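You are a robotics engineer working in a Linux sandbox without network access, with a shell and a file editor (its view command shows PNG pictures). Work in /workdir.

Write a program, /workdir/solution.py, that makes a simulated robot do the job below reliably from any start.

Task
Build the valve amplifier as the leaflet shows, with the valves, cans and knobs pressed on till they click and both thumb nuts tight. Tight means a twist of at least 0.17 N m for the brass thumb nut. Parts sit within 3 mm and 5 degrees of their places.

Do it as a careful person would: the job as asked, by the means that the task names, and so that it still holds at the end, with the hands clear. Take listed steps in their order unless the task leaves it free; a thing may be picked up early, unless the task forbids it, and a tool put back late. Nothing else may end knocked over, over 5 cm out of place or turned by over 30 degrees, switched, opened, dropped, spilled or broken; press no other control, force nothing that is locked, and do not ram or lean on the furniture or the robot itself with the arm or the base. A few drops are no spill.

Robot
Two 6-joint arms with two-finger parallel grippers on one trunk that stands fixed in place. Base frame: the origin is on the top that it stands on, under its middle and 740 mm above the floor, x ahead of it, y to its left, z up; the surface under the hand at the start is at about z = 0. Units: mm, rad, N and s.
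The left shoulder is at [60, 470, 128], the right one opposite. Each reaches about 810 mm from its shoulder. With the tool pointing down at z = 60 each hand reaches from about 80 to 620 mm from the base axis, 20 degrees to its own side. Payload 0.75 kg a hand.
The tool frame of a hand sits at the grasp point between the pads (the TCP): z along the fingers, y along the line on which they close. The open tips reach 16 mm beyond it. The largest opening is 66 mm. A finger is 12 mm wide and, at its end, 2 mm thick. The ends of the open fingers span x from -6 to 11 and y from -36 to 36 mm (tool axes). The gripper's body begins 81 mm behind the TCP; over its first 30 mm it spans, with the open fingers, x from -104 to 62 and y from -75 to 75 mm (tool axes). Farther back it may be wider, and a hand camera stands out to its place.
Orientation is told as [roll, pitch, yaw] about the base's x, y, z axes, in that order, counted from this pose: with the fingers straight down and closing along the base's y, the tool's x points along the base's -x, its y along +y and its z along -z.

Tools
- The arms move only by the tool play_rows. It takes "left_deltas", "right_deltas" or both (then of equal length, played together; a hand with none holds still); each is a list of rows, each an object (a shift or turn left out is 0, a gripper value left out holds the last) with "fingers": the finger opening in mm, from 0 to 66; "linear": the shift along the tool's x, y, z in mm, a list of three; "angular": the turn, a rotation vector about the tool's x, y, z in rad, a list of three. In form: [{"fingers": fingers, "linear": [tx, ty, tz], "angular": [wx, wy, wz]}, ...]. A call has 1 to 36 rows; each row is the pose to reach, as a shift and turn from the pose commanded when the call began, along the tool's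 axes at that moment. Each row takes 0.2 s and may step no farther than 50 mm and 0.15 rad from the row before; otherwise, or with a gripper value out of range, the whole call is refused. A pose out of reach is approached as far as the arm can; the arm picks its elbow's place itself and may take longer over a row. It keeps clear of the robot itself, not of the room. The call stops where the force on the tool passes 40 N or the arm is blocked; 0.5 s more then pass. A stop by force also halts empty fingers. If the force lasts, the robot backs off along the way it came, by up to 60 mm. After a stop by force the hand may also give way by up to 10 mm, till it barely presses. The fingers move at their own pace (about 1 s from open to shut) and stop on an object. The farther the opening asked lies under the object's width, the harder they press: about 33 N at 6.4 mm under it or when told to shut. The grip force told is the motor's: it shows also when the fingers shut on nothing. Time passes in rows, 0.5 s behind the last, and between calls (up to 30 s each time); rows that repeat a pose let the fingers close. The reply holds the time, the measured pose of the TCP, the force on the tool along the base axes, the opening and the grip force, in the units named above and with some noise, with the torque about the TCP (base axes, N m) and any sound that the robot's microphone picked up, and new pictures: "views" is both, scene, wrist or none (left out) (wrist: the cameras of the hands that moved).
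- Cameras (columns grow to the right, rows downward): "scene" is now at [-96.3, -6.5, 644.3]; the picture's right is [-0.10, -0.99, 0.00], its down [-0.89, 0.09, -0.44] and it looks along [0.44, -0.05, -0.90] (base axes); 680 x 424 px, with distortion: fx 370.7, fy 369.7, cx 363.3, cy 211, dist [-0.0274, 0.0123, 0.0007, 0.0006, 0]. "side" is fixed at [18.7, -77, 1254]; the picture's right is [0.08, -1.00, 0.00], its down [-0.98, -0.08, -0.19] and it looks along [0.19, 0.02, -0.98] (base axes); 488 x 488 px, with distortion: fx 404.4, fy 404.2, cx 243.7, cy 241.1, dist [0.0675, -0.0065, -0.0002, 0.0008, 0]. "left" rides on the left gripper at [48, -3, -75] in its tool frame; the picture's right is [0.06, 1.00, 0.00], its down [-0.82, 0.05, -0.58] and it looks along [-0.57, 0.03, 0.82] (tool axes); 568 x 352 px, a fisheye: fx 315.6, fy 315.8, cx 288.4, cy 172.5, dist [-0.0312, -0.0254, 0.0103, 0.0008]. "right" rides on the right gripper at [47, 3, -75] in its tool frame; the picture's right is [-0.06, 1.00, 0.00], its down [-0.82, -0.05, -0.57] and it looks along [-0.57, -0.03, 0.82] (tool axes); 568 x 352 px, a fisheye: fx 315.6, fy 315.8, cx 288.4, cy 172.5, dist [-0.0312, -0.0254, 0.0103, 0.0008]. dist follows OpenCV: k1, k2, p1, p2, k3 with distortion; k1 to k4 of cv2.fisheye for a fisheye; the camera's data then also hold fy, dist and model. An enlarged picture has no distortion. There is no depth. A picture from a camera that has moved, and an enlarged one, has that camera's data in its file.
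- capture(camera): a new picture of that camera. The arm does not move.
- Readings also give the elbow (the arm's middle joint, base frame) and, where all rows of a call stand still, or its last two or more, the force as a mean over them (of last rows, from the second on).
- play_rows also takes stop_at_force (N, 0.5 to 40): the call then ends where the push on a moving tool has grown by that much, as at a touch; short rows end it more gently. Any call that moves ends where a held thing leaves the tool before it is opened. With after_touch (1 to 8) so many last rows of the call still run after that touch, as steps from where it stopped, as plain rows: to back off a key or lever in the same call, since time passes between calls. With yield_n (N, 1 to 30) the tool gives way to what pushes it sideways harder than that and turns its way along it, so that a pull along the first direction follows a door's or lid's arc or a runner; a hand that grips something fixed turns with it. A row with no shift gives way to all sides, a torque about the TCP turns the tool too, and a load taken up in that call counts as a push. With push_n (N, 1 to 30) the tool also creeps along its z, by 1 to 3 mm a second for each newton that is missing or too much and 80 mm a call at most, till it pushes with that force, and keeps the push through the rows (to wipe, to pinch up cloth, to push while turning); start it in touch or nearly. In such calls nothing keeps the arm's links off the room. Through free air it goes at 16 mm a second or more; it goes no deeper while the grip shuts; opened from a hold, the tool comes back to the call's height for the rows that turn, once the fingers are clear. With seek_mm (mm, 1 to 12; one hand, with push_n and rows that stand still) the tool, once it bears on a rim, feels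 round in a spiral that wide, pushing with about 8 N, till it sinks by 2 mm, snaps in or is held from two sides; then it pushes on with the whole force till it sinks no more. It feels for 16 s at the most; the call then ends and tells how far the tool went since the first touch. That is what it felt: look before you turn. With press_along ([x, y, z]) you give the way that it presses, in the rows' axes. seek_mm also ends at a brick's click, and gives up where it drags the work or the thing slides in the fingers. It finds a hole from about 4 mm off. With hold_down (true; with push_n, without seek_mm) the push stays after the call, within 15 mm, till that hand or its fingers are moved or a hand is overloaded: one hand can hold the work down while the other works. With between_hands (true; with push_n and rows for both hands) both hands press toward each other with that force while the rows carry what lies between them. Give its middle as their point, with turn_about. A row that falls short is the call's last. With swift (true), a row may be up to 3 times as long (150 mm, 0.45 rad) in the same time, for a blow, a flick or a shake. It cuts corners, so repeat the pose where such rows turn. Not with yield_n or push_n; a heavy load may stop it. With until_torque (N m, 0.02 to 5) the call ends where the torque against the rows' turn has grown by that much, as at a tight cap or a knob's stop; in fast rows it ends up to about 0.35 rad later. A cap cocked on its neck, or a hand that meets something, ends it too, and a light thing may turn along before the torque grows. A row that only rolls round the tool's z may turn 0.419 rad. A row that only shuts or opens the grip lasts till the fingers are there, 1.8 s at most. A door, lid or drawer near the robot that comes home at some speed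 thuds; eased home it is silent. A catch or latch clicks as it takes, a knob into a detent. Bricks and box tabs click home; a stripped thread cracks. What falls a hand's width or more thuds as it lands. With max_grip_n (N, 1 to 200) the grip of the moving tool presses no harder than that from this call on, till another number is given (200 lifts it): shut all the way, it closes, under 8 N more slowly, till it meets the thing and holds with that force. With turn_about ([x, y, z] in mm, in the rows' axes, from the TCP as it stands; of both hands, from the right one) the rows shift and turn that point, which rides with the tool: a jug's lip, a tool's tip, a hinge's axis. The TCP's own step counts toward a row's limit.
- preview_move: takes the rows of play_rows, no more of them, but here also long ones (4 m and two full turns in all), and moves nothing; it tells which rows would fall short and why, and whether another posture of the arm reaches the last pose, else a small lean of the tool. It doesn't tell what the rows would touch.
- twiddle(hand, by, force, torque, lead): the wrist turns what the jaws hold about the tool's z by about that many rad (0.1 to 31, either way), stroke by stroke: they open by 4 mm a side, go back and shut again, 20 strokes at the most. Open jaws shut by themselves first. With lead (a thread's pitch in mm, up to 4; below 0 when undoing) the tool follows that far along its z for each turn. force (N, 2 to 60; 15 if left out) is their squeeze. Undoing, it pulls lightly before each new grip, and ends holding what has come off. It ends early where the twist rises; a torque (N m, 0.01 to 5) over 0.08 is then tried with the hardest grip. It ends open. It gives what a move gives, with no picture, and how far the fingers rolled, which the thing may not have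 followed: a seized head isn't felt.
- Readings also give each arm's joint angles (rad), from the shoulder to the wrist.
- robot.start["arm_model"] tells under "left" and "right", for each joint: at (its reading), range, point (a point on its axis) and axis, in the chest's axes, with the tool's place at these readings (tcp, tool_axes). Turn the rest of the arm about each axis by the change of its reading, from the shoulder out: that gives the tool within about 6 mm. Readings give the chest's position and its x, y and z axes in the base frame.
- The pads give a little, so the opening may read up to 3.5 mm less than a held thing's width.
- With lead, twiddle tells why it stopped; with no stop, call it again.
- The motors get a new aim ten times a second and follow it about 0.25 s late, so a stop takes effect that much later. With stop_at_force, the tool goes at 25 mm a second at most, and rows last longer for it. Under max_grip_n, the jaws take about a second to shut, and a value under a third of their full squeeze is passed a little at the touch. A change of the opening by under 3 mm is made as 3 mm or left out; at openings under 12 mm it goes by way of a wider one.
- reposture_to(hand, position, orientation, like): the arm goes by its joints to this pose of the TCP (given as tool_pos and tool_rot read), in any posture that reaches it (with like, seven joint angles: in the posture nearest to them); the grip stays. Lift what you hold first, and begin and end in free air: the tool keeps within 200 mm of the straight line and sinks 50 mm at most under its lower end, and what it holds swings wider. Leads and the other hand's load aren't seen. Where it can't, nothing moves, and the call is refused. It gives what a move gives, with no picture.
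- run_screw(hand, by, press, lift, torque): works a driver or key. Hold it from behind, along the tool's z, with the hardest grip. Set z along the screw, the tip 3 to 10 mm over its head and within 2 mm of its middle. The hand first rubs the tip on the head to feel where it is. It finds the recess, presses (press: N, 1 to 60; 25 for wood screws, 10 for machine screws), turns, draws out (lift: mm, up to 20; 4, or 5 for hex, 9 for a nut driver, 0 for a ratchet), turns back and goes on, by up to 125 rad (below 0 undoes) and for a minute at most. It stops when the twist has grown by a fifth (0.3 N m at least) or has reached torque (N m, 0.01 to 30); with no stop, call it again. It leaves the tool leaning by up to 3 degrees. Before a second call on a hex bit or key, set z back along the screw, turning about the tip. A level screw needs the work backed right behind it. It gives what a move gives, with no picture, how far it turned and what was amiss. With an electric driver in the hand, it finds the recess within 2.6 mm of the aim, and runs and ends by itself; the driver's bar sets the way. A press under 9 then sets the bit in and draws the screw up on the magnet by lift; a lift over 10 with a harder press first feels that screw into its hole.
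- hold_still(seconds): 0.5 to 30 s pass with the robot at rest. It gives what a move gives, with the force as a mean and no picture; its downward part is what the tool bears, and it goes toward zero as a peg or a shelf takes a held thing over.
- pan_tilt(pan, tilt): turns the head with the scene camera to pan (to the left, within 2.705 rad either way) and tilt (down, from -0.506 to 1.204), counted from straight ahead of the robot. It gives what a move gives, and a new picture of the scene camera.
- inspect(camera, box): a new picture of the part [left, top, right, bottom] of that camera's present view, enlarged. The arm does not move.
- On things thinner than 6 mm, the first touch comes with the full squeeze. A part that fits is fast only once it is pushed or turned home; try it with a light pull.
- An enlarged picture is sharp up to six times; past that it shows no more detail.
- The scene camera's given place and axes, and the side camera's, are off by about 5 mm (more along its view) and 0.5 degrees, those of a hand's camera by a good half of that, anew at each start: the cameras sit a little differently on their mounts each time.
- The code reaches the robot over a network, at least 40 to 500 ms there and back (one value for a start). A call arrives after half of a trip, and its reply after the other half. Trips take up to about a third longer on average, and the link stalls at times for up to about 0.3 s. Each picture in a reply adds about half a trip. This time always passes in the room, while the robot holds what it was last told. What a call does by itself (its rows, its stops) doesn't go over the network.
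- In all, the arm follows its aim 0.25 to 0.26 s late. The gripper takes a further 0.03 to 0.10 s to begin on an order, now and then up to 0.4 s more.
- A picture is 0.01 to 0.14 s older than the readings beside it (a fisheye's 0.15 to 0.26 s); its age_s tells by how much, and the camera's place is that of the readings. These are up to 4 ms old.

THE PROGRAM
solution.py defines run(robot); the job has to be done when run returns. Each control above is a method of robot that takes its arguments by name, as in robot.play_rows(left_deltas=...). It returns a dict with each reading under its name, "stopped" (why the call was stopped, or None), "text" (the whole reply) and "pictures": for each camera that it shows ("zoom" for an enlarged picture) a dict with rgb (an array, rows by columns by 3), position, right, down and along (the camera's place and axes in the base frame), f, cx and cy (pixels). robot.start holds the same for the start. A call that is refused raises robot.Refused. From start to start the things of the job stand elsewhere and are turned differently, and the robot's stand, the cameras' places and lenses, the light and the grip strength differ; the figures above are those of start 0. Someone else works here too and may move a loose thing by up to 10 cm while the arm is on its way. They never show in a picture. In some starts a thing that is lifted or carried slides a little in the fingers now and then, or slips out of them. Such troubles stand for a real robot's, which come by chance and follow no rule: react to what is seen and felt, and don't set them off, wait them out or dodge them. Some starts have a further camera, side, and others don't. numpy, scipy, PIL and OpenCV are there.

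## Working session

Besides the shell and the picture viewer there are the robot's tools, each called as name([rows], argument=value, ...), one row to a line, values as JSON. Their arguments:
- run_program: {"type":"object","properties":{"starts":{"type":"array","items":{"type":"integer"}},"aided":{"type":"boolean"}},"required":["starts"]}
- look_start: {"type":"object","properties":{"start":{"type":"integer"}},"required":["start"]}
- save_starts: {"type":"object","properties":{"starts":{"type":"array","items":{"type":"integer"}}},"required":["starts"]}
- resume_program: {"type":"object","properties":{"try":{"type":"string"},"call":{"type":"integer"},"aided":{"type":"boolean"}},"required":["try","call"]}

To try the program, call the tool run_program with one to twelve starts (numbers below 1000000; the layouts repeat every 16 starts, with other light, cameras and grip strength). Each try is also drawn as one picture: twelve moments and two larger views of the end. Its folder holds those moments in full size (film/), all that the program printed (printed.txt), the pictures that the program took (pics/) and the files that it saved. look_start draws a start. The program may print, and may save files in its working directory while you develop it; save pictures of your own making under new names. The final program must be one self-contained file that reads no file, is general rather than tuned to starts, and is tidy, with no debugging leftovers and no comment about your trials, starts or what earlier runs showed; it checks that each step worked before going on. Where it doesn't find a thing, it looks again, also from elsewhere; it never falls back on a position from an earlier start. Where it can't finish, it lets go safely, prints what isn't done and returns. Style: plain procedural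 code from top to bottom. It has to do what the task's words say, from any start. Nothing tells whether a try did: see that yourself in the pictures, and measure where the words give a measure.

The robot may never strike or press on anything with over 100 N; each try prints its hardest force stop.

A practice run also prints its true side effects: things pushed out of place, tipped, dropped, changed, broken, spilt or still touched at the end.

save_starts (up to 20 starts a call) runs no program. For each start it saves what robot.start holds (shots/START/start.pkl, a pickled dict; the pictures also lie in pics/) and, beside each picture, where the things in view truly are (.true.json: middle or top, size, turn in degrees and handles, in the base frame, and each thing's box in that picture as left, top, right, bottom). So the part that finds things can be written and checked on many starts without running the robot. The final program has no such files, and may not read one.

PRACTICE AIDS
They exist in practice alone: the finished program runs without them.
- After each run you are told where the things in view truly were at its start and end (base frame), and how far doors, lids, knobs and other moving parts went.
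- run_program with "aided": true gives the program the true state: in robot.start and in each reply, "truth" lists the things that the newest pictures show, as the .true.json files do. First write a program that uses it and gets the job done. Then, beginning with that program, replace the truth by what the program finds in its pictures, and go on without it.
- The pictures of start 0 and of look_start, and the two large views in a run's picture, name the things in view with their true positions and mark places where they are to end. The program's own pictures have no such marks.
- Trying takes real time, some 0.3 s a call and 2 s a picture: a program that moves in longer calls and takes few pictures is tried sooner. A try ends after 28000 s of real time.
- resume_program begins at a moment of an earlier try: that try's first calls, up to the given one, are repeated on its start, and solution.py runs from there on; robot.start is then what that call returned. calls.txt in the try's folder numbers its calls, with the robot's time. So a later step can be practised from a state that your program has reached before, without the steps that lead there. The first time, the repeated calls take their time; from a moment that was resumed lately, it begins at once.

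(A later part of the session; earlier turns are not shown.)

```bash
cd /workdir && cat src/48_world.py src/50_calibrate.py
```

```text
# ---------------------------------------------------------------- what is in the way

def solid(pose, half, low, high, rounding=0.0):
    """An upright box in a frame, its corners rounded; fully rounded it is a cylinder."""
    middle = pose @ shift(z=(low + high) / 2)
    return Record(middle=middle[:3, 3], inverse=inverse(middle), rounding=rounding,
                  half=np.append(np.broadcast_to(half, 2), (high - low) / 2))


def distance(points, solids, beyond=60.0):
    """From each point to the nearest solid, below zero inside it, and `beyond` at the most."""
    nearest = np.full(points.shape[:-1], beyond)
    for thing in solids:
        gap = abs(apply(thing.inverse, points)) - thing.half
        near = gap.max(-1) < nearest
        flat = gap[near, :2] + thing.rounding
        both = np.stack([length(np.maximum(flat, 0)) + np.minimum(flat.max(-1), 0) - thing.rounding, gap[near, 2]], -1)
        nearest[near] = np.minimum(nearest[near], length(np.maximum(both, 0)) + np.minimum(both.max(-1), 0))
    return nearest


def part_solid(kind, pose):
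    return solid(pose, kind.half, 0, kind.height, kind.half[0] if kind.is_round else 0)


def post_solids():
    return [solid(np.eye(4), 58, 0, 50, 58), solid(shift(-10), 42, 0, 700, 42)]


def fixed_solids():
    """The chassis, the robot's post and the feet of its arms."""
    solids = [solid(S.chassis, (172, 100), 0, PLATE_Z + 2), *post_solids()]
    for hand in (LEFT, RIGHT):
        foot = shift(*SHOULDER[hand][:2])
        solids += [solid(foot, 110, 0, 46, 110), solid(foot, 75, 0, 180, 75)]
    return solids


def room_solids():
    """The wall behind the table, the neighbours' work on both sides, and the leaflet."""
    solids = [solid(shift(835), (100, 2000), 0, 2000), solid(shift(700, 640), (180, 200), 0, 250),
              solid(shift(700, -880), (180, 200), 0, 250)]
    if S.leaflet is not None:
        solids.append(solid(S.leaflet @ shift(5), (5, LEAFLET_HALF), 0, LEAFLET_SLANT))
    return solids


def chassis_solids():
    """What stands on the chassis."""
    solids = [solid(S.chassis @ shift(x, y), 17, 0, SOCKET_Z, 17) for x, y, _ in SOCKETS]
    solids += [solid(S.chassis @ shift(x, FRONT_ROW), 3, 0, STUD_TOP, 3) for x in (-143, 143)]
    solids += [solid(S.chassis @ shift(x, -72), 4, 0, SHAFT_TOP, 4) for x in (-50, 50)]
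    return solids + [part_solid(kind, S.chassis @ seat) for kind, seat in S.fitted]


def obstacles(leave_out=None):
    """All that is known to be in the way; before the survey, anything may stand anywhere on the table."""
    if not S.loose and not S.fitted:
        return [*post_solids(), solid(shift(400), (400, 900), 0, 120), solid(shift(700), (110, 900), 0, 250)]
    loose = [part_solid(part.kind, part.pose) for part in S.loose if part is not leave_out]
    return fixed_solids() + room_solids() + chassis_solids() + loose


# The gripper's rail, its camera and the bracket behind, as middles and half sizes in the tool frame.
HAND_BOXES = (((1, 0, -89), (22, 75, 12)), ((49, 0, -87), (13, 22, 13)), ((-79, 0, -118), (25, 25, 22)),
              ((-20, 0, -120), (60, 30, 22)))
BODY = np.concatenate([middle + half * (2 * np.array(list(np.ndindex(3, 1 + half[1] // 11, 2))) / (2, half[1] // 11, 1) - 1)
                       for middle, half in HAND_BOXES])
WRIST, WRIST_RADIUS = np.array([(0, 0, -150), (0, 0, -200)]), 48
TIP = 16.0


def finger_points(width, rises=(0, 4, 9, 15, 22, 30, 40, 52, 65, 78, 92)):
    """Points on each of the two fingers, at these distances from their tips."""
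    return np.array([[(across * min(6 + 0.3 * rise, 27), side * (width / 2 + out * min(2 + 0.37 * rise, 26)), TIP - rise)
                      for rise in rises for across in (-1, 0, 1) for out in (0, 1)] for side in (-1, 1)])


def part_points(kind):
    rim = disc(kind.half[0], 0)[::4] if kind.is_round else grid(-kind.half, kind.half, kind.half / (kind.half // 20 + 1)).reshape(-1, 3)
    return np.concatenate([rim + (0, 0, z) for z in np.linspace(0, kind.height, kind.height // 20 + 2)])


def hand_hulls(camera):
    """The convex pieces of the hands that may hide things from a camera."""
    hulls = []
    for hand in (LEFT, RIGHT) if camera == SCENE else (camera,):
        boxes = [cube(middle, half) for middle, half in HAND_BOXES if camera == SCENE]
        hulls += [apply(tool_now(hand), points) for points in (*finger_points(opening(hand), (0, 60)), *boxes)]
    return hulls


def hand_solids(tool, width):
    fingers = [solid(tool @ shift(y=side * (width / 2 + thick / 2)), (half, thick / 2), TIP - rise, TIP - rise + 16)
               for side in (-1, 1) for rise in (16, 32, 48, 64, 80) for half, thick in [(6 + 0.3 * rise, 2 + 0.37 * rise)]]
    boxes = [solid(tool @ shift(*middle), half[:2], -half[2], half[2]) for middle, half in HAND_BOXES]
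    return fingers + boxes + [solid(tool, WRIST_RADIUS, -250, -110, WRIST_RADIUS)]


def other_hand(hand):
    other = RIGHT if hand == LEFT else LEFT
    held, tool = S.arms[other].held, tool_now(other)
    return hand_solids(tool, opening(other)) + ([part_solid(held.kind, tool @ held.pose)] if held else [])


def room_for_hand(tools, width, solids):
    """How near the hand comes to these solids at each tool pose; its body has to keep farther off."""
    body, wrist = apply(tools, BODY), apply(tools, WRIST)
    return np.minimum.reduce([distance(apply(tools, finger_points(width).reshape(-1, 3)), solids).min(-1),
                              np.minimum(distance(body, solids), body[..., 2] - 20).min(-1) - 6,
                              np.minimum(distance(wrist, solids, 120.0), wrist[..., 2] - 20).min(-1) - WRIST_RADIUS])


def room_on_the_way(hand, tools, solids):
    """Like room_for_hand, with what the hand carries, and keeping above low things."""
    held = S.arms[hand].held
    points = finger_points(opening(hand), (0,)).reshape(-1, 3)
    if held:
        points = np.concatenate([points, apply(held.pose, part_points(held.kind))])
    points = apply(tools, points)
    return np.minimum(room_for_hand(tools, opening(hand), solids), np.minimum(distance(points, solids), points[..., 2] - 25).min(-1))


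def raised(hand, motors, level, swing):
    """These motor angles with the tool brought up to a level: straight up, or by swinging the shoulder."""
    tool = tool_pose(hand, motors)
    rise = max(level - tool[2, 3], 0)
    straight = motors_for(hand, shift(z=rise) @ tool)
    if not swing and joint_room(straight) > 0:
        return straight
    wrist = links(hand, motors)[1][:3, 3] - SHOULDER[hand]
    return motors - min(rise / length(wrist), max(np.arctan2(length(wrist[:2]), wrist[2]) - 0.4, 0)) * np.eye(6)[1]


def travel(hand, goal, **options):
    """Go to these motor angles on the lowest way that keeps clear of everything known."""
    reset_aim(hand)
    here, solids = S.arms[hand].goal, obstacles() + other_hand(hand)
    shares = np.linspace(0, 1, 14)[:, None]
    ends = room_on_the_way(hand, tool_pose(hand, np.array([here, goal])), solids)
    ways = []
    for level in (0, 100, 140, 180, 220, 260, 310, 360):
        for swing in (False, True) if level else (False,):
            way = np.array([here, raised(hand, here, level, swing), raised(hand, goal, level, swing), goal])
            motors = (way[:-1, None] + shares * np.diff(way, axis=0)[:, None]).reshape(-1, 6)
            tools = tool_pose(hand, motors)
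            from_ends = length(tools[:, :3, 3] - tools[[0, -1], None, :3, 3])
            wanted = np.minimum((ends[:, None] + 0.3 * from_ends).min(0), 30) - 2
            ways.append((min((room_on_the_way(hand, tools, solids) - wanted).min(), 0), -len(ways), way[1:]))
        if max(ways)[0] == 0:
            break
    lack, _, way = max(ways)
    note("  travel", hand, tool_pose(hand, goal)[:3, 3], "ways", len(ways), "lack", lack, ends)  # dev
    if lack < -20:
        raise Trouble("there is no clear way for the hand")
    if not follow(hand, [*way, goal], **options):
        raise Trouble("the hand was stopped on its way")


def park(hand):
    if abs(S.arms[hand].goal - PARKED).max() > 0.01:
        travel(hand, PARKED)


def approach(hand, pose, **options):
    """Travel to a pose in free air and settle there."""
    travel(hand, motors_for(hand, pose) - RUN_UP, **options)
    settle(hand, pose)


# ---------------------------------------------------------------- calibration

def dark_spots(view, scale):
    """Round dark spots on a light ground, as rows of column, row and diameter in mm."""
    grey = view.rgb.astype(np.float32).mean(-1)
    kernel = cv2.getStructuringElement(cv2.MORPH_ELLIPSE, (int(14 * scale) | 1,) * 2)
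    ground = cv2.morphologyEx(cv2.GaussianBlur(grey, (0, 0), 0.7), cv2.MORPH_CLOSE, kernel)
    depth = 1 - grey / np.maximum(ground, 1)
    labels, _ = ndimage.label((depth > 0.28) & (ground > 0.5 * np.percentile(grey, 95)))
    spots = []
    for label, box in enumerate(ndimage.find_objects(labels), 1):
        box = tuple(slice(max(0, side.start - 2), side.stop + 2) for side in box)
        inside = labels[box] == label
        area = inside.sum()
        if area < 3:
            continue
        narrow, wide = np.linalg.eigvalsh(np.cov(np.nonzero(inside)) + np.eye(2) / 12)
        if wide < 4 * narrow and (area < 12 or area > 0.85 * 4 * np.pi * np.sqrt(narrow * wide)):
            row, column = ndimage.center_of_mass(np.clip(depth[box] - 0.12, 0, 0.3) * ndimage.binary_dilation(inside))
            spots.append((column + box[1].start, row + box[0].start, 2 * np.sqrt(area / np.pi) / scale))
    return np.array(spots).reshape(-1, 3)


def match_sockets(view, spots):
    """The chassis's pose as this view has it, and which spots are which sockets' bores."""
    bores = spots[(spots[:, 2] > 5) & (spots[:, 2] < 14), :2]
    seen = on_level(view, bores, SOCKET_Z) @ (1, 1j, 0)
    pattern = SOCKETS @ (1, 1j, 0)
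    best = (4.2, None)
    for a, b in ((0, 3), (0, 6), (3, 4), (1, 6), (2, 4)):
        factors = (seen[:, None] - seen) / (pattern[a] - pattern[b])
        for i, j in zip(*np.nonzero(abs(abs(factors) - 1) < 0.2)):
            placed = seen[j] + factors[i, j] * (pattern - pattern[b])
            gaps = abs(placed[:, None] - seen)
            score = np.exp(-(gaps.min(1) / 9) ** 2).sum()
            if score > best[0]:
                best = (score, (gaps, seen[j] - factors[i, j] * pattern[b], np.angle(factors[i, j])))
    if best[1] is None:
        raise Trouble("the chassis's sockets were not seen")
    gaps, middle, yaw = best[1]
    near = gaps.min(1) < 9
    return shift(middle.real, middle.imag) @ turn(Z, yaw), SOCKETS[near], bores[gaps.argmin(1)[near]]


def sight_chassis(view):
    """The camera's true pose, from the dots on the empty chassis, with the dots and their pixels."""
    scale = pixels_per_mm(view, apply(S.chassis, SOCKETS.mean(0)))
    spots = dark_spots(view, scale)
    _, points, pixels = match_sockets(view, spots)
    small = spots[spots[:, 2] < 5, :2]
    change = np.zeros(6)

    def misses(v):
        seen = project(view, apply(S.chassis, points), view.pose @ from_vector(v))
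        return np.concatenate([(seen - pixels).ravel() / 0.3, v[:3] / 20, v[3:] / 0.08])

    for allowed in (2.5, 1.5, 0.7, None):
        change = least_squares(misses, change, loss="soft_l1", x_scale="jac").x
        if allowed is None:
            return view.pose @ from_vector(change), apply(S.chassis, points), pixels
        gaps = length(project(view, apply(S.chassis, DOTS), view.pose @ from_vector(change))[:, None] - small)
        near = gaps.min(1, initial=np.inf) < allowed * scale
        if near.sum() < 25:
            raise Trouble("too few of the chassis's dots were seen")
        points, pixels = DOTS[near], small[gaps.argmin(1)[near]]


# How far the joints' zeros, the arm's base and the camera's mount may be off.
ERROR_SIZES = np.array([0.07] * 6 + [10, 10, 5, 0.01, 0.01, 0.001] + [3, 3, 3, 0.005, 0.005, 0.005])


def set_errors(hand, errors):
    arm = S.arms[hand]
    arm.offsets = errors[:6]
    arm.base = shift(*SHOULDER[hand]) @ from_vector(errors[6:12]) @ inverse(shift(*SHOULDER[hand]))
    arm.mount = arm.given_mount @ from_vector(errors[12:])


def fit_arm(hand, sightings):
    """Fit the arm's errors to its camera's views of the chassis; gives the typical miss in mm."""
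    def misses(scaled):
        set_errors(hand, scaled * ERROR_SIZES)
        return np.concatenate([(project(view, points, camera_pose(hand, view.given)) - pixels).ravel()
                               / pixels_per_mm(view, points[0]) / 0.15 for view, points, pixels in sightings] + [scaled])

    result = least_squares(misses, np.zeros(len(ERROR_SIZES)), diff_step=1e-4, max_nfev=15)
    return 0.15 * np.sqrt(np.mean(misses(result.x) ** 2))


def calibration_postures(hand, count):
    """Postures, high above the table, whose views of the chassis tell most about the arm's errors."""
    random = np.random.default_rng(0)
    middle = apply(S.chassis, (0, 0, SOCKET_Z))
    tries = 4000
    cameras = (shift(*middle) @ turn(Z, random.uniform(-np.pi, np.pi, tries)) @ turn(Y, random.uniform(0, 0.9, tries))
               @ shift(z=random.uniform(220, 450, tries)) @ DOWN @ turn(Z, random.uniform(-np.pi, np.pi, tries))
               @ turn(X, -0.17))
    tools = cameras @ inverse(S.arms[hand].mount)
    postures = motors_for(hand, tools)
    body = apply(tools, cube((-20, 0, -60), (85, 75, 80)))
    safe = (body[..., 2].min(1) > 170) & (body[..., 0].max(1) < 500) & (length(body[..., :2]).min(1) > 170)
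    postures = postures[safe & (joint_room(postures) > 0.08) & (abs(postures[:, 3]) < 1.4)][:150]
    marks = apply(S.chassis, SOCKETS)

    def directions(errors):
        set_errors(hand, errors)
        local = apply(inverse(tool_pose(hand, postures) @ S.arms[hand].mount), marks)
        return (local[..., :2] / local[..., 2:]).reshape(len(postures), -1) / 2e-4

    slopes = np.stack([directions(e) - directions(-e) for e in np.diag(ERROR_SIZES * 0.01)], -1) / 0.02
    set_errors(hand, 0 * ERROR_SIZES)
    gains, known, chosen = np.swapaxes(slopes, 1, 2) @ slopes, np.eye(len(ERROR_SIZES)), []
    for _ in range(min(count, len(postures))):
        chosen.append(np.linalg.slogdet(known + gains)[1].argmax())
        known, gains[chosen[-1]] = known + gains[chosen[-1]], 0
    return sorted(postures[chosen], key=lambda q: q[5])


def plate_colour(view):
    """The colour that a camera gives the chassis's plate; all other colours are judged against it."""
    marks = apply(S.chassis, [(x, y, PLATE_Z) for x in range(-100, 101, 5) for y in (-87, -47, 23)])
    return np.median(view.rgb[nearest_pixel(view.rgb, project(view, marks))], 0)


def calibrate_arm(hand):
    sightings, miss = [], np.inf
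    for posture in calibration_postures(hand, 9):
        try:
            travel(hand, posture)
            view = look(hand, apply(S.chassis, cube((0, -5, 47), (125, 105, 7))))
            sightings.append((view, *sight_chassis(view)[1:]))
        except Trouble:
            continue
        S.arms[hand].mount_readings.append(inverse(read_pose(hand)) @ view.given)
        S.arms[hand].given_mount = from_vector(to_vector(np.array(S.arms[hand].mount_readings)).mean(0))
        miss = fit_arm(hand, sightings)
    park(hand)
    note("calibrated", hand, len(sightings), miss, np.degrees(S.arms[hand].offsets), to_vector(S.arms[hand].base))  # dev
    if len(sightings) < 6 or miss > 0.5:
        raise Trouble(f"the {hand} arm could not be calibrated")
    for view, _, _ in sightings:
        view.pose = camera_pose(hand, view.given)
    S.white[hand] = np.median([plate_colour(view) for view, _, _ in sightings], 0)


def calibrate():
    """Find the chassis, then bring the scene camera and both arms into line with it."""
    S.scene_pose = given_pose(act("pan_tilt", pan=-0.1, tilt=0.98)["pictures"][SCENE])
    view = panorama(WORK_AREA)
    S.chassis = match_sockets(view, dark_spots(view, pixels_per_mm(view, (300, -100, 50))))[0]
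    view = look(SCENE, apply(S.chassis, cube((0, -5, 47), (110, 95, 7))))
    S.scene_pose = view.pose = sight_chassis(view)[0]
    S.white = {SCENE: plate_colour(view)}
    for hand in (RIGHT, LEFT):
        calibrate_arm(hand)
```

```bash
cd /workdir && cat src/55_find.py src/70_seat.py src/90_run.py dev.py mkres.py build.py sh.py
```

```text
# ---------------------------------------------------------------- finding the parts

LEAFLET = [piece(cube((0, 0, LEAFLET_SLANT / 2), (0, LEAFLET_HALF, LEAFLET_SLANT / 2)), PAPER)]
TABLE_LOW, TABLE_HIGH = np.array([20, -620]), np.array([720, 440])


def colours_at(view, points):
    pixels = np.float32(project(view, points))
    return np.float32(cv2.remap(view.rgb, pixels[..., 0], pixels[..., 1], cv2.INTER_LINEAR) / S.white[view.camera])


def rests(kind, propped=False):
    """The ways in which a part may stand or lie, each with its mark over the origin."""
    if kind.name == GUARD.name:
        poses = shift(z=GUARD_REST_Z) @ turn(Z, around(120))
    elif not kind.is_round:
        poses = turn(Z, around(14) / 2)
    else:
        poses = shift(z=[0, RACK_LIFT] if kind.plugs_in else [0])
    if kind.is_round and kind.height > 3 * kind.half[0]:
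        for slope in (0, -0.16, 0.16, -0.33, 0.33, -0.5, 0.5) if propped else (0,):
            lift = kind.half[0] * np.cos(slope) + (kind.height / 2 - 8) * abs(np.sin(slope))
            poses = np.concatenate([poses, shift(z=lift) @ turn(Z, around(36)) @ turn(Y, np.pi / 2 - slope) @ shift(z=-kind.height / 2)])
    return shift(*-apply(poses, kind.mark).T[:2]) @ poses


def is_upright(pose):
    return pose[2, 2] > 0.9


def middle_of(kind, pose):
    return apply(pose, (0, 0, kind.height / 2))


def patches(views, kind, point, reach, detail):
    box = cube(point, (reach, reach, min(reach, kind.height + 20)))
    return [p for p in (patch(view, box, detail) for view in views) if p]


def fit_resting(views, kind, pose):
    """Refine the pose of a part on the table; one view cannot tell its height or slope."""
    middle = middle_of(kind, pose)
    free = 0.1 if len(views) == 1 else 1.0
    doubt = (10, 10, 1.5 * free, 0.01 * free, 0.01 * free, 0.3) if is_upright(pose) else (10, 10, 5 * free, 0.2 * free, 0.2 * free, 0.3)
    close = patches(views, kind, middle, max(kind.half.max(), kind.height / 2) * 1.2 + 14, 4.0)
    pose, scores = refine(close, kind.shape, pose, shift(*middle), doubt)
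    return pose, scores.mean() if len(scores) else 0.0


def guesses(views, kind, sign_at, close_up=False):
    """Roughly fitting poses, with their scores, of a part whose sign the first view shows at a point."""
    reach = 14 if close_up else 4 if isinstance(kind.sign, tuple) else 2 * round(0.35 * kind.half.max()) + 4
    pixel = project(views[0], sign_at)
    wide = patches(views, kind, sign_at, reach + max(kind.half.max() + kind.mark[0], kind.height - 15) + 12, 1.3)
    offsets = shift(*grid((-reach, -reach), (reach, reach), 2.0).reshape(-1, 3).T)
    tried = []
    for rest in rests(kind, propped=close_up) if wide else ():
        centred = shift(*on_level(views[0], pixel, apply(rest, kind.mark)[2])[:2]) @ rest
        scores = sum(rough_scores(view, kind.shape, centred, offsets @ centred) for view in wide)
        tried.append((scores.max(), offsets[scores.argmax()] @ centred))
    return sorted(tried, key=lambda t: -t[0])[:3]


def signs(view, kind):
    """The points where a part's colour or rings show best."""
    points = grid(TABLE_LOW, TABLE_HIGH, 1.0, apply(rests(kind)[0], kind.mark)[2])
    rgb = cv2.GaussianBlur(colours_at(view, points), (0, 0), 0.8)
    if isinstance(kind.sign, tuple):
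        along_x, along_y = np.gradient(rgb.mean(-1))
        votes = 0
        for c, s, _ in circle(1, 0, around(24)).astype(np.float32):
            edge = np.maximum(abs(along_x * c + along_y * s) - abs(along_y * c - along_x * s) - 0.002, 0)
            for radius in kind.sign:
                votes = votes + np.roll(edge / (edge + 0.01), (-round(radius * c), -round(radius * s)), (0, 1))
        votes = votes / (24 * len(kind.sign))
    else:
        votes = cv2.GaussianBlur(likeness(tint_of(rgb), kind.sign) * rgb.any(-1), (0, 0), 0.4 * kind.half.min())
    peaks = (votes == ndimage.maximum_filter(votes, 19)) & (votes > 0.15)
    ranked = points[peaks][np.argsort(-votes[peaks])]
    return ranked[~behind_fixtures(view, ranked)][:18]


def behind_fixtures(view, points):
    """Which of these points are seen on the chassis, the leaflet or the robot rather than on the table."""
    pixels = project(view, points)
    hidden = distance(on_level(view, pixels, PLATE_Z), fixed_solids()) < -4
    covers = [apply(S.chassis @ seat, part_points(kind)) for kind, seat in S.fitted]
    for cover in covers + ([] if S.leaflet is None else [apply(S.leaflet, LEAFLET[0].points)]):
        hidden |= within(pixels, silhouette(view, cover), 4.0)
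    return hidden


def detect(view, kind):
    """The loose parts of a kind, the best fitting first."""
    rough = sorted((guess for at in signs(view, kind) for guess in guesses([view], kind, at)), key=lambda g: -g[0])
    found = []
    for pose, score in sorted((fit_resting([view], kind, pose) for _, pose in rough[:12]), key=lambda f: -f[1]):
        part = Record(kind=kind, pose=pose, score=score)
        if score > 0.25 and not any(overlap(view, part, other) for other in found):
            found.append(part)
    return found


def overlap(view, a, b):
    """Whether two finds are seen in much the same place."""
    return any(within(project(view, apply(p.pose, [p.kind.mark, (0, 0, p.kind.height / 2)])),
                      silhouette(view, apply(q.pose, part_points(q.kind))), 3.0).any() for p, q in ((a, b), (b, a)))


def find_leaflet(view):
    """The frame of the leaflet's foot, with z running up the sheet; None where none is seen."""
    wide = patch(view, cube((600, -100, 100), (180, 480, 100)), 0.45)
    offsets = shift(*grid((-100, -48), (100, 48), 4.0).reshape(-1, 3).T)
    tried = []
    for y, yaw in itertools.product(range(-300, 200, 100), np.arange(-0.15, 0.16, 0.025)):
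        pose = shift(540, y) @ turn(Z, yaw) @ turn(Y, LEAFLET_LEAN)
        scores = rough_scores(wide, LEAFLET, pose, offsets @ pose)
        tried.append((scores.max(), offsets[scores.argmax()] @ pose))
    score, pose = max(tried, key=lambda t: t[0])
    note("leaflet", score, pose[:2, 3], heading(pose[:2, 0]))  # dev
    return pose if score > 0.3 else None


def survey(kinds):
    """Look over the whole table for the loose parts of these kinds."""
    for hand in (LEFT, RIGHT):
        park(hand)
    S.overview = panorama(WORK_AREA)
    S.table_tint = np.median(tint_of(colours_at(S.overview, grid((100, -500), (520, 330), 10))), (0, 1))
    if S.leaflet is None:
        S.leaflet = find_leaflet(S.overview)
    S.loose = [part for part in S.loose if part.kind.name not in kinds]
    for name in kinds:
        missing = sum(kind.name == name for kind, _ in STEPS) - sum(kind.name == name for kind, _ in S.fitted)
        S.loose += detect(S.overview, KINDS[name])[:missing]
    note("survey", [(p.kind.name, middle_of(p.kind, p.pose).round().tolist(), round(float(p.score), 2)) for p in S.loose if p.kind.name in kinds])  # dev


# ---------------------------------------------------------------- fitting the parts

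def entry_depth(kind, seat):
    """How far above its seat a part first meets what it slides into or over."""
    if kind.plugs_in:
        return SOCKET_Z - seat[2, 3]
    top = {TRANSFORMER.name: 55, SHIELD.name: 46.5 + INPUT_VALVE.height, SPACER.name: STUD_TOP, NUT.name: STUD_TOP,
           GUARD.name: 46.5 + POWER_VALVE.height, KNOB.name: SHAFT_TOP}
    return top[kind.name] - seat[2, 3]


def best_turn(hand, seat):
    """The seat in the base frame, turned about its axis so that the hand has most room there."""
    held = S.arms[hand].held
    places = seat_turns(held.kind, seat)
    tools = places @ inverse(held.pose)
    motors, reach = motors_for(hand, tools), reach_at_seat(hand, tools, held.kind, seat)
    room = room_for_hand(tools, opening(hand) + 12, obstacles())
    middle = middle_of(held.kind, places[0])
    sight = apply(inverse(tools), middle + np.arange(25, 220, 8.0)[:, None] * unit(S.scene_pose[:3, 3] - middle))
    in_view = distance(sight, hand_solids(np.eye(4), opening(hand)), 15.0).min(-1)
    worth = (np.minimum(room, 12) + 0.3 * in_view - 60 * np.maximum(0.4 - reach, 0)
             - np.nan_to_num(abs(motors[:, 5] - S.arms[hand].goal[5])))
    note("turn", room[worth.argmax()], in_view[worth.argmax()], reach[worth.argmax()], motors[worth.argmax()])  # dev
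    if reach[worth.argmax()] < -0.1:
        raise Trouble(f"the {held.kind.name}'s seat is out of reach")
    return places[worth.argmax()]


def height_over(hand, place):
    """Where the held part's lower end is, seen from its seat."""
    return (inverse(place) @ tool_now(hand) @ S.arms[hand].held.pose)[:3, 3]


def hover(hand, kind, seat):
    """Bring the held part just over its seat; gives the pose that it is to have there."""
    held, lift = S.arms[hand].held, entry_depth(kind, seat) + 8
    for _ in range(3):
        place, before = best_turn(hand, seat), held.pose
        travel(hand, motors_for(hand, shift(z=lift + 12) @ place @ inverse(held.pose)))
        measure_held(hand, [SCENE])
        if length(apply(held.pose, part_points(kind)) - apply(before, part_points(kind))).max() < 4:
            settle(hand, shift(z=lift) @ place @ inverse(held.pose))
            return place
    raise Trouble(f"the {kind.name} keeps sliding in the fingers")


def lower(hand, place):
    slide(hand, shift(z=-3) @ place @ inverse(S.arms[hand].held.pose), stop_at_force=10)
    note("lowered", height_over(hand, place), str(S.now["stopped"])[:18], S.now[hand + "_contact_force"])  # dev


def push(hand, place, force, seconds=2.0, **options):
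    down = inverse(tool_now(hand))[:3, :3] @ UNDER
    play(hand, np.repeat(S.arms[hand].aim[None], int(seconds * 5), 0), push_n=force, press_along=down.tolist(), **options)
    note("pushed", force, options, height_over(hand, place), str(S.now["stopped"])[:18], S.now[hand + "_contact_force"], opening(hand))  # dev


def fit(hand, kind, seat):
    place = hover(hand, kind, seat)
    lower(hand, place)
    if height_over(hand, place)[2] > 5:
        push(hand, place, 12, seek_mm=4)
    if kind.plugs_in or kind.name == KNOB.name:
        push(hand, place, 28)
    if not S.arms[hand].aim_known:
        push(hand, place, 1.5)
    let_go(hand)
    S.fitted.append((kind, seat))


def wake(robot):
    """Start from the robot's own figures; the calibration improves on them."""
    vars(S).clear()
    S.robot, S.now, S.arms = robot, robot.start, {}
    S.chassis, S.leaflet, S.loose, S.fitted, S.attempts = None, None, [], [], 0
    for hand in (LEFT, RIGHT):
        mount = inverse(read_pose(hand)) @ given_pose(robot.start["pictures"][hand])
        S.arms[hand] = Record(lag=USUAL_LAG, given_mount=mount, mount_readings=[mount], held=None)
        set_errors(hand, 0 * ERROR_SIZES)
        lose_aim(hand)
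"""dev wrapper: logging, state snapshots"""
import sys,pickle,time,copy,numpy as np,cv2,re,traceback
sys.path.insert(0,'/workdir')
import amp
from amp import S
np.set_printoptions(precision=2,suppress=True,linewidth=220)
N=[0]; LOG=[None]; T0=time.time()
def fmt(a): return '%.2f'%a if isinstance(a,(float,np.floating)) else str(a)
def note(*a):
    if LOG[0] is None: print(*map(fmt,a)); return
    LOG[0].write('[%d %.0fs] '%(N[0],S.now['clock'])+' '.join(map(fmt,a))+'\n'); LOG[0].flush()
amp.note=note
READ=re.compile(r'^(clock|left_|right_|chest|head pan|truth|(left|right) joints allow)')
def extra(r): return ' | '.join(l for l in r['text'].split('\n') if not READ.match(l) and l!=r['stopped'])
class Wrap:
    def __init__(s,robot,start=None): s.r=robot; s.start=start or robot.start; s.Refused=robot.Refused; s.f=open('acts.txt','w'); s.truth=robot.start.get('truth')
    def __getattr__(s,name):
        def call(**k):
            try: r=getattr(s.r,name)(**k)
            except s.r.Refused as e: s.f.write(f'REFUSED {name} {e}\n'); s.f.flush(); raise
            N[0]+=1
            if r.get('truth'): s.truth=r['truth']
            h=k.get('hand') or ('left' if 'left_deltas' in k else 'right')
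            kk={a:(len(b) if 'deltas' in a else b) for a,b in k.items() if a not in('position','orientation','like')}
            if h+'_deltas' in k and 'fingers' in k[h+'_deltas'][0]: kk['fingers']=round(k[h+'_deltas'][0]['fingers'],1)
            t=f"{N[0]} {name} {kk}"
            if h+'_tool_pos' in r: t+=f" t={r['clock']} p={r[h+'_tool_pos']} F={r[h+'_contact_force']} w={r[h+'_gripper_width']} g={r[h+'_gripper_force']} stop={str(r['stopped'])[:75]} {extra(r)}"
            s.f.write(t+'\n'); s.f.flush()
            return r
        return call
def begin(robot):
    LOG[0]=open('log.txt','w'); return Wrap(robot)
def strip(r): return {k:v for k,v in r.items() if k!='pictures'}
def snap(name):
    d={k:v for k,v in vars(S).items() if k not in('robot','overview')}; d['now']=strip(d['now'])
    pickle.dump((N[0],d,S.robot.start),open(f'{name}.pkl','wb')); note('snapshot',name,N[0])
def restore(path,robot=None):
    N[0],d,start=pickle.load(open(path,'rb')); vars(S).update(d)
    if robot: LOG[0]=open('log.txt','w'); S.robot=Wrap(robot,start)
    else: S.robot=amp.Record(start=start)
def keep(name,obj): pickle.dump(obj,open(name+'.pkl','wb'))

def crop(view,pts,size=220,margin=12,gam=.75,marks=()):
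    px=amp.project(view,pts); m=margin*amp.pixels_per_mm(view,np.mean(pts,0))
    lo,hi=np.maximum(px.min(0)-m,0),np.minimum(px.max(0)+m,view.rgb.shape[1::-1]); k=size/max((hi-lo).max(),9); lo=(lo+hi)/2-size/2/k
    im=cv2.GaussianBlur(view.rgb,(0,0),max(.4/k,.1)) if k<1 else view.rgb
    im=cv2.warpAffine(im,np.c_[k*np.eye(2),-k*lo],(size,size),flags=cv2.INTER_CUBIC); im=(255*np.clip(im/220,0,1)**gam).astype(np.uint8)
    for P,col in marks:
        if len(P):
            for p in (amp.project(view,P)-lo)*k: cv2.circle(im,tuple(int(np.clip(a,-999,9999)*16) for a in p),13,col,-1,cv2.LINE_AA,4)
    return im
def line(view,pieces,pose):
    v=amp.Record(**vars(view)); v.tint=view.rgb; return amp.apply(pose,amp.outline(v,pieces,pose).points)
def draw(view,kind,pose,size=220,margin=10,text=''):
    im=crop(view,amp.apply(pose,np.concatenate([p.points for p in kind.shape])),size,margin,marks=[(line(view,kind.shape,pose),(0,255,0))])
    cv2.putText(im,text,(2,12),0,.45,(255,0,255)); return im
import os
def seen(name,views,kind,pose):
    if LOG[0] is None or pose is None: return
    os.makedirs('seen',exist_ok=True)
    for i,v in enumerate(views):
        cv2.imwrite(f'seen/{N[0]:04d}_{name}{i}.jpg',draw(v,kind,pose,300,14,f'{N[0]} {name} {v.camera}')[...,::-1])
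    pickle.dump(([amp.Record(**{**vars(v),'rgb':cv2.imencode('.jpg',v.rgb,[1,97])[1]}) for v in views],kind.name,pose,S.white,getattr(S,'table_tint',None)),open(f'seen/{N[0]:04d}_{name}.pkl','wb'))
amp.seen=seen
def unseen(path):
    views,name,pose,S.white,S.table_tint=pickle.load(open(path,'rb'))
    for v in views: v.rgb=cv2.imdecode(v.rgb,1)
    return views,amp.KINDS[name],pose
def truth(name,near=None):
    ts=[t for t in S.robot.truth or [] if name in t['name']]
    if near is not None and ts:
        d=S.chassis0[:3,3]-[*S.robot.start['truth'][0]['centre'][:2],0]; ts=[min(ts,key=lambda t:amp.length(t['centre']+d-near))]
    return [(t['centre'],t['tilt']) for t in ts]
"""mkres.py run snap first last : writes solution.py resuming there"""
import sys,pickle
sys.path.insert(0,'/workdir'); import amp
run,sn,a,b=sys.argv[1:5]
open('/workdir/solution.py','w').write(f'''import sys; sys.path.insert(0,'/workdir')
from dev import *; from amp import *
def run(robot):
    restore('/workdir/runs/{run}/{sn}.pkl',robot)
    try:
        for i,(kind,seat) in list(enumerate(STEPS))[{a}:{b}]:
            note('=====',i,kind.name)
            hand=next((h for h in (LEFT,RIGHT) if S.arms[h].held),None) or fetch(kind,seat); snap(f'h{{i}}'); fit(hand,kind,seat); snap(f's{{i+1}}')
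    except Exception: note(traceback.format_exc()[-900:])
    print(time.time()-T0)
''')
print('call',pickle.load(open(f'/workdir/runs/{run}/{sn}.pkl','rb'))[0])
import glob,sys,re
text=''.join(open(f).read() for f in sorted(glob.glob('/workdir/src/*.py')))
open('/workdir/amp.py','w').write(text)
if 'final' in sys.argv:
    open('/workdir/solution.py','w').write(''.join(l for l in text.splitlines(True) if not l.rstrip().endswith('# dev')).rstrip()+'\n')
"""sh.py size cols files...: contact sheet"""
import sys,cv2,numpy as np,os
if os.path.exists('/workdir/v/a.png'): os.remove('/workdir/v/a.png')
size,cols=int(sys.argv[1]),int(sys.argv[2]); ims=[]
for f in sys.argv[3:]:
    im=cv2.imread(f); k=size/max(im.shape[:2]); im=cv2.resize(im,None,fx=k,fy=k,interpolation=cv2.INTER_AREA); ims.append(im)
H=max(i.shape[0] for i in ims); ims=[cv2.copyMakeBorder(i,0,H-i.shape[0],0,size-i.shape[1],0) for i in ims]
while len(ims)%cols: ims.append(ims[0]*0)
cv2.imwrite('/workdir/v/a.png',np.vstack([np.hstack(ims[i:i+cols]) for i in range(0,len(ims),cols)]))
```

```bash
cd /workdir && cat src/60_pick.py
```

```text
# ---------------------------------------------------------------- picking up

FIT, PASS, MOVE = "to fit it", "to hand it over", "to move it"
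BACK_OFF = 45.0
WIDE_OPEN = 66.0


def viewpoint(hand, point, towards, far, solids):
    """Motor angles from which the hand's camera sees a point from about this direction."""
    random, tries = np.random.default_rng(S.attempts), 800
    ways = unit(unit(np.array(towards, float)) + random.normal(size=(tries, 3)) * random.uniform(0, 0.4, (tries, 1)))
    tools = (shift(*point) @ turn(Z, heading(ways)) @ turn(Y, np.arccos(ways[:, 2])) @ shift(z=far) @ DOWN
             @ turn(Z, random.uniform(-np.pi, np.pi, tries)) @ turn(X, -0.17) @ inverse(S.arms[hand].mount))
    motors = motors_for(hand, tools)
    usable = joint_room(motors) > 0.03
    ways, tools, motors = ways[usable], tools[usable], motors[usable]
    sight = distance(point + ways[:, None] * np.arange(15, far, 12.0)[:, None], solids).min(-1)
    room = room_for_hand(tools, WIDE_OPEN, solids)
    cost = length(ways - unit(np.array(towards, float))) + 0.05 * abs(motors - S.arms[hand].goal).sum(1) + 0.02 * np.maximum(18 - sight, 0)
    if not (room > 22).any():
        raise Trouble(f"the {hand} hand has no room to look at the part")
    return motors[np.where(room > 22, cost, np.inf).argmin()]


def look_at_part(camera, kind, pose, margin=22):
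    points = apply(pose, part_points(kind))
    return look(camera, np.concatenate([points + step for step in cube((0, 0, 0), (margin, margin, 0))[::2]]))


def examine(hand, part):
    """Look at a loose part from above and from the side, and bring its pose up to date."""
    middle, solids = middle_of(part.kind, part.pose), obstacles(part)
    aside = np.cross(part.pose[:3, 2], UP) if not is_upright(part.pose) else unit((SHOULDER[hand] - middle) * (1, 1, 0))
    aside *= np.sign(aside @ (SHOULDER[hand] - middle))
    views = []
    for towards in (UP, UP + 0.8 * aside):
        travel(hand, viewpoint(hand, middle, towards, 190 + 0.8 * part.kind.half.max(), solids), fingers=WIDE_OPEN)
        set_fingers(hand, WIDE_OPEN)
        views.append(look_at_part(hand, part.kind, part.pose, 35))
    fits = [fit_resting(views, part.kind, pose) for _, pose in guesses(views, part.kind, apply(part.pose, part.kind.mark), close_up=True)]
    pose, score = max(fits, key=lambda f: f[1], default=(None, 0))
    note("examined", part.kind.name, score, middle_of(part.kind, pose), middle_of(part.kind, pose) - middle, pose[:3, 2]); seen("examine", views, part.kind, pose)  # dev
    if score < 0.3:
        raise Trouble(f"the {part.kind.name} is not where it was seen")
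    part.pose = pose
    return views


def not_table(view, points):
    """Which of these points a view shows in another colour than the table's."""
    off = tint_of(cv2.GaussianBlur(colours_at(view, points), (0, 0), 0.8)) - S.table_tint
    return (length(off[..., :2]) > 0.17) | (off[..., 2] < -0.9) | (off[..., 2] > 0.35)


def clutter_round(view, part):
    """Points of whatever lies round a part, from a view from above."""
    middle = middle_of(part.kind, part.pose)[:2]
    points = grid(middle - 70, middle + 70, 2.0, 18)
    pixels = project(view, points)
    taken = not_table(view, points) & colours_at(view, points).any(-1)
    for cover in [apply(part.pose, p.points) for p in part.kind.shape] + view.hidden_by:
        taken &= ~within(pixels.reshape(-1, 2), silhouette(view, cover), -3.5 * pixels_per_mm(view, points[35, 35])).reshape(taken.shape)
    return points[ndimage.binary_opening(taken)]


def grips(heights, turns, leans, offsets=(0,), flips=(0,)):
    """Tool poses in a part's frame: at a height, from a side, leaning from its axis, and held back."""
    height, side, lean, offset, flip = np.array(list(itertools.product(heights, turns, leans, offsets, flips))).T
    return shift(z=height) @ turn(Z, side) @ turn(Y, lean) @ shift(z=offset) @ DOWN @ turn(Z, flip)


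def width_at(kind, grip):
    if not kind.is_round:
        return 2 * abs(grip[..., :2, 1]) @ kind.half
    return np.where(grip[..., 2, 3] < 34, 2 * kind.half[0], kind.width)


def reach_for(hand, tools, back=BACK_OFF):
    return np.minimum(joint_room(motors_for(hand, tools)), joint_room(motors_for(hand, tools @ shift(z=-back))))


def seat_turns(kind, seat):
    """The poses, all equally right, that a part may have in its seat."""
    return S.chassis @ seat @ turn(Z, around(36 if kind.is_round else 2))


def reach_at_seat(hand, tools, kind, seat):
    above = shift(z=entry_depth(kind, seat) + 20) @ tools
    return np.minimum(joint_room(motors_for(hand, tools)), joint_room(motors_for(hand, above)))


def top_grips(hand, kind, seat):
    """The grips from above, each with its cost in mm of room; infinite where it cannot fit the part."""
    sides = around(24 if kind.is_round else 2 if kind.name == GUARD.name else 4)
    choices = grips([kind.grip], sides, (0, 0.13, -0.13, 0.26, -0.26, 0.39, -0.39))
    if seat is None:
        return choices, np.full(len(choices), np.inf)
    lean = np.arccos(-choices[:, 2, 2].clip(-1, 1))
    reach = reach_at_seat(hand, seat_turns(kind, seat)[:, None] @ choices, kind, seat).max(0)
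    fits = (reach > 0) & ((lean < 0.01) | (kind.name != NUT.name))
    return choices, np.where(fits, 20 * lean + 40 * np.maximum(0.3 - reach, 0), np.inf)


def grip_choices(hand, kind, pose, seat):
    """The grips worth trying, each with what it is good for and what it costs in mm of room."""
    if is_upright(pose):
        choices, cost = top_grips(hand, kind, seat)
        uses = np.where(np.isfinite(cost), FIT, MOVE)
        cost = np.where(np.isfinite(cost), cost, 22 + 20 * np.arccos(-choices[:, 2, 2].clip(-1, 1)))
        if not kind.plugs_in:
            return choices, uses, cost
        slanted = grips(kind.height - np.array([20, 30]), around(24), (0.8, 0.95), (4,), (0, np.pi))
        return (np.concatenate([choices[uses == FIT], slanted]), np.append(uses[uses == FIT], np.full(len(slanted), MOVE)),
                np.append(cost[uses == FIT], np.full(len(slanted), 22)))
    sides = heading(pose[2, :2]) + np.arange(-3, 4) * 0.2
    if not kind.plugs_in:
        choices = grips([kind.height - 16], sides, (0.8, 0.95), (6, 10), (0, np.pi))
        return choices, np.full(len(choices), MOVE), 22 + 6 * np.arccos(-(pose @ choices)[:, 2, 2].clip(-1, 1))
    choices = grips(np.arange(21, kind.height - 14, 5.0), sides, np.pi / 2 + np.array([-0.4, -0.2, 0, 0.2, 0.4]), (6, 10), (0, np.pi))
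    passes = (choices[:, 2, 3] < kind.height - 41) & (choices[:, 2, 2] > -0.25) & (hand == LEFT)
    cost = 6 * np.arccos(-(pose @ choices)[:, 2, 2].clip(-1, 1)) + 0.05 * choices[:, 2, 3] + 5 * abs(choices[:, 2, 2])
    return choices, np.where(passes, PASS, MOVE), cost + np.where(passes, 0, 22)


def choose_grip(hand, part, seat, clutter=()):
    """The best grip that this hand can reach, with its use, its worth and how wide the fingers may open."""
    choices, uses, cost = grip_choices(hand, part.kind, part.pose, seat)
    tools = part.pose @ choices
    reach = reach_for(hand, tools)
    choices, uses, cost, tools, reach = (values[reach > 0] for values in (choices, uses, cost, tools, reach))
    if not len(choices):
        return Record(hand=hand, worth=-np.inf, room=-np.inf)
    widths, room, solids = width_at(part.kind, choices), np.zeros(len(choices)), obstacles(part)
    for width in np.unique(widths):
        alike = widths == width
        fingers = apply(tools[alike], finger_points(width + 8).reshape(-1, 3))
        beside = cKDTree(clutter[:, :2]).query(fingers[..., :2], distance_upper_bound=20)[0] if len(clutter) else 20
        room[alike] = np.minimum.reduce([room_for_hand(tools[alike], width + 8, solids), 20 * (fingers[..., 2].min(1) - 1.5),
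                                         np.maximum(beside - 3, fingers[..., 2] - 30).min(1)])
    worth = (np.minimum(room, 7) + 2 * np.minimum(room, 0) - cost - 20 * np.maximum(0.25 - reach, 0)
             - 0.3 * abs(motors_for(hand, tools) - S.arms[hand].goal).sum(1))
    best = worth.argmax()
    note("  grip", hand, uses[best], to_vector(choices[best] @ DOWN), "room", room[best], room.max(), "cost", cost[best], "reach", reach[best], len(clutter))  # dev
    return Record(hand=hand, pose=choices[best], use=uses[best], worth=worth[best], room=room[best],
                  opening=min(widths[best] + 8 + np.clip(2 * room[best] - 4, 0, 8), WIDE_OPEN))


def check_grip(hand):
    held = S.arms[hand].held
    if not -5 < opening(hand) - width_at(held.kind, inverse(held.pose)) < 3:
        raise Trouble(f"the {hand} hand does not hold the {held.kind.name} as it should")


def close_on(hand, kind, pose):
    set_fingers(hand, 0)
    S.arms[hand].held = Record(kind=kind, pose=inverse(tool_now(hand)) @ pose)
    note("closed", hand, opening(hand), to_vector(S.arms[hand].held.pose @ DOWN))  # dev
    check_grip(hand)


def measure_held(hand, also=()):
    """Find how the part lies between the fingers, where it may have slid or swung; `also` names further cameras."""
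    check_grip(hand)
    held, tool = S.arms[hand].held, tool_now(hand)
    kind = held.kind
    views = [look_at_part(camera, kind, tool @ held.pose, 14) for camera in (hand, *also)]
    box = apply(tool @ held.pose, cube((0, 0, kind.height / 2), (*kind.half + 18, kind.height / 2 + 14)))
    wide, close = ([patch(view, box, detail) for view in views] for detail in (1.3, 4.0))
    centred = shift(y=-middle_of(kind, held.pose)[1]) @ held.pose
    slides = tool @ shift(*grid((-9, -9), (9, 15), 1.5).reshape(-1, 3).T[[0, 2, 1]])
    tried = []
    for swing in np.arange(-0.4, 0.41, 0.05):
        swung = turn(Y, swing) @ centred
        scores = sum(rough_scores(view, kind.shape, tool @ swung, slides @ swung) for view in wide)
        tried.append((scores.max(), slides[scores.argmax()] @ swung))
    starts = [tool @ centred] + [pose for _, pose in sorted(tried, key=lambda t: -t[0])[:3]]
    fits = [refine(close, kind.shape, start, tool, (3, 0.5, 3, 0.005, 0.08, 0.005)) for start in starts]
    pose, scores = fits[np.argmax([scores.sum() * (1 if index else 1.15) for index, (_, scores) in enumerate(fits)])]
    note("held", hand, scores, to_vector(inverse(tool) @ pose @ inverse(held.pose)), [round(float(f[1].mean()), 2) for f in fits]); seen("held", views, kind, pose)  # dev
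    if scores.max() < 0.25:
        raise Trouble(f"the {kind.name} cannot be made out in the {hand} hand")
    held.pose = inverse(tool) @ pose


def pick(hand, part, seat):
    """Pick a loose part up; tells what the grip is good for."""
    kind = part.kind
    views = examine(hand, part)
    plan = choose_grip(hand, part, seat, clutter_round(views[0], part))
    if plan.room < -8:
        raise Trouble(f"there is no room to grip the {kind.name}")
    grip = plan.pose
    approach(hand, part.pose @ grip @ shift(z=-BACK_OFF))
    views.append(look_at_part(hand, kind, part.pose))
    before = part.pose  # dev
    part.pose, _ = fit_resting(views, kind, part.pose)
    score = fit_resting(views[-1:], kind, part.pose)[1]
    note("last look", score, middle_of(kind, part.pose) - middle_of(kind, before)); seen("last", views[-1:], kind, part.pose)  # dev
    if score < 0.25:
        raise Trouble(f"the {kind.name} has been moved")
    set_fingers(hand, plan.opening)
    slide(hand, part.pose @ grip @ shift(z=-BACK_OFF + 8))
    slide(hand, part.pose @ grip, stop_at_force=12)
    miss = to_vector(inverse(part.pose @ grip) @ tool_now(hand))
    note("descended", miss[:3], 1000 * miss[3:], str(S.now["stopped"])[:18])  # dev
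    if miss[2] < -4:
        raise Trouble(f"the fingers met something before they were round the {kind.name}")
    close_on(hand, kind, part.pose)
    S.loose = [other for other in S.loose if other is not part]
    slide(hand, shift(z=BACK_OFF) @ tool_goal(hand))
    measure_held(hand)
    return plan.use


def meeting_poses(held, seat):
    """Tool poses of both hands for passing a part from the left hand to the right one's fitting grip."""
    choices, cost = top_grips(RIGHT, held.kind, seat)
    choices = choices[cost <= cost.min() + 1]
    giver = hand_solids(inverse(held.pose), opening(LEFT) + 14)
    taker = np.concatenate([finger_points(held.kind.width + 14).reshape(-1, 3), BODY])
    gaps = distance(apply(choices, taker), giver).min(-1)
    random, tries = np.random.default_rng(S.attempts), 3000
    chosen = random.choice(np.argsort(-np.minimum(gaps, 12))[:10], tries)
    lefts = (shift(*random.uniform((240, -40, 70), (420, 180, 190), (tries, 3)).T) @ turn(Z, random.normal(np.pi / 2, 0.6, tries))
             @ turn(Y, random.uniform(0.3, 1.3, tries)) @ DOWN @ turn(Z, random.uniform(-np.pi, np.pi, tries)))
    rights = lefts @ held.pose @ choices[chosen]
    reach = np.minimum(reach_for(LEFT, lefts), reach_for(RIGHT, rights, BACK_OFF + 40))
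    lefts, rights, gaps, reach = (values[reach > 0.05] for values in (lefts, rights, gaps[chosen], reach))
    room = np.minimum(room_on_the_way(LEFT, lefts, obstacles()), room_for_hand(rights, WIDE_OPEN, obstacles()))
    twist = abs(motors_for(LEFT, lefts)[:, 3]) + abs(motors_for(RIGHT, rights)[:, 3])
    worth = np.minimum(room, 35) + 3 * np.minimum(gaps, 12) + 30 * np.minimum(reach, 0.3) - 0.08 * lefts[:, 2, 3] - 3 * twist
    if not len(worth) or gaps[worth.argmax()] < 2 or room[worth.argmax()] < 15:
        raise Trouble(f"the hands cannot meet over the {held.kind.name}")
    best = worth.argmax()
    note("meeting", len(worth), lefts[best][:3, 3], lefts[best][:3, 2], rights[best][:3, 2], "gap", gaps[best], "room", room[best], reach[best], twist[best])  # dev
    return lefts[best], inverse(lefts[best] @ held.pose) @ rights[best]


def hand_over(seat):
    held = S.arms[LEFT].held
    left, grip = meeting_poses(held, seat)
    approach(LEFT, left)
    measure_held(LEFT)
    pose = tool_now(LEFT) @ held.pose
    travel(RIGHT, motors_for(RIGHT, pose @ grip @ shift(z=-BACK_OFF - 40)), fingers=WIDE_OPEN)
    settle(RIGHT, pose @ grip @ shift(z=-BACK_OFF))
    view = look_at_part(RIGHT, held.kind, pose)
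    close = patch(view, cube(middle_of(held.kind, pose), held.kind.height / 2 + 15), 4.0)
    before = pose  # dev
    pose, score = refine([close], held.kind.shape, pose, pose @ grip, (2, 2, 1.5, 0.02, 0.02, 0.005), (3, 2, 1.5, 1, 0.7, 0.5, 0.3))
    note("right sees", score[0], to_vector(inverse(before @ grip) @ pose @ grip)); seen("meet", [view], held.kind, pose)  # dev
    check_grip(LEFT)
    set_fingers(RIGHT, held.kind.width + 14)
    settle(RIGHT, pose @ grip @ shift(z=-BACK_OFF + 8))
    slide(RIGHT, pose @ grip, stop_at_force=12)
    miss = to_vector(inverse(pose @ grip) @ tool_now(RIGHT))
    note("reached", miss[:3], 1000 * miss[3:], str(S.now["stopped"])[:18])  # dev
    if miss[2] < -5:
        raise Trouble("the right hand did not get round the part")
    close_on(RIGHT, held.kind, pose)
    let_go(LEFT)
    park(LEFT)
    measure_held(RIGHT)


def let_go(hand, spread=12):
    """Open the fingers and draw the hand back along them."""
    set_fingers(hand, min(opening(hand) + spread, WIDE_OPEN))
    S.arms[hand].held = None
    slide(hand, tool_goal(hand) @ shift(z=-BACK_OFF))


def set_down(hand, seat):
    """Put the held part on a free piece of table, from where it can be picked up the right way."""
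    held = S.arms[hand].held
    kind = held.kind
    taker = LEFT if kind.plugs_in else min((RIGHT, LEFT), key=lambda other: top_grips(other, kind, seat)[1].min())
    survey([])
    spots = grid((90, -500), (520, 330), 5.0)
    free = 5.0 * ndimage.distance_transform_edt(np.pad(~ndimage.binary_opening(not_table(S.overview, spots)), 1))[1:-1, 1:-1]
    free = np.minimum(free, distance(spots + (0, 0, 10), obstacles(), 100.0))
    far = length((spots - SHOULDER[taker])[..., :2])
    worth = np.minimum(free - max(kind.half.max(), kind.height / 2 * kind.plugs_in), 35) - 0.5 * np.maximum(abs(far - 400) - 130, 0)
    worth -= 0.5 * np.maximum(length((spots - SHOULDER[hand])[..., :2]) - 540, 0)
    order = np.argsort(-worth.ravel())[:400:4]
    rest = shift(z=kind.half[0]) @ turn(Y, np.pi / 2) @ shift(z=-kind.height / 2) if kind.plugs_in else np.eye(4)
    rest = rest @ turn(Z, np.pi - heading(inverse(held.pose)[:3, 2] * -1) if kind.plugs_in else 0)
    places = (shift(*spots.reshape(-1, 3)[order].T)[:, None] @ turn(Z, around(12)) @ rest).reshape(-1, 4, 4)
    tools = places @ inverse(held.pose)
    reach = reach_for(hand, tools)
    worth = (np.repeat(worth.ravel()[order], 12) + np.minimum(room_for_hand(tools, opening(hand) + 12, obstacles()), 20)
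             + 40 * np.minimum(reach, 0.3) - 1000 * (reach < 0))
    place = places[worth.argmax()]
    note("set down", hand, "for", taker, middle_of(kind, place), worth.max(), tools[worth.argmax()][:3, 2])  # dev
    if worth.max() < 20:
        raise Trouble(f"there is no free place to put the {kind.name} down")
    approach(hand, shift(z=BACK_OFF) @ place @ inverse(held.pose))
    measure_held(hand)
    slide(hand, shift(z=-1.5) @ place @ inverse(held.pose), stop_at_force=8)
    let_go(hand)
    S.loose.append(Record(kind=kind, pose=place, score=1.0))


def best_plan(parts, seat):
    """Which of these parts to take, with which hand and how."""
    plans = [(choose_grip(hand, part, seat), part) for part in parts for hand in (LEFT, RIGHT)]
    plan, part = max(plans, key=lambda p: p[0].worth + 20 * p[1].score)
    if plan.worth == -np.inf:
        raise Trouble(f"the {part.kind.name} is out of reach")
    return plan, part


def standing_in_the_way(plan, part):
    """The standing parts that the hand would knock over on this grip."""
    return [other for other in S.loose if other is not part and is_upright(other.pose) and other.kind.height > 40
            and room_for_hand(part.pose @ plan.pose, plan.opening, [part_solid(other.kind, other.pose)]) < 1]


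def fetch(kind, seat):
    """Get a part of this kind into a hand that can fit it; tells which hand that is."""
    for _ in range(5):
        parts = [part for part in S.loose if part.kind.name == kind.name]
        if not parts:
            raise Trouble(f"no {kind.name} was found")
        (plan, part), bound_for = best_plan(parts, seat), seat
        if standing_in_the_way(plan, part):
            (plan, part), bound_for = best_plan(standing_in_the_way(plan, part), None), None
        park(RIGHT if plan.hand == LEFT else LEFT)
        use = pick(plan.hand, part, bound_for)
        if use == FIT:
            return plan.hand
        if use == PASS:
            hand_over(seat)
            return RIGHT
        set_down(plan.hand, bound_for)
    raise Trouble(f"no good grip on the {kind.name} was had")
```

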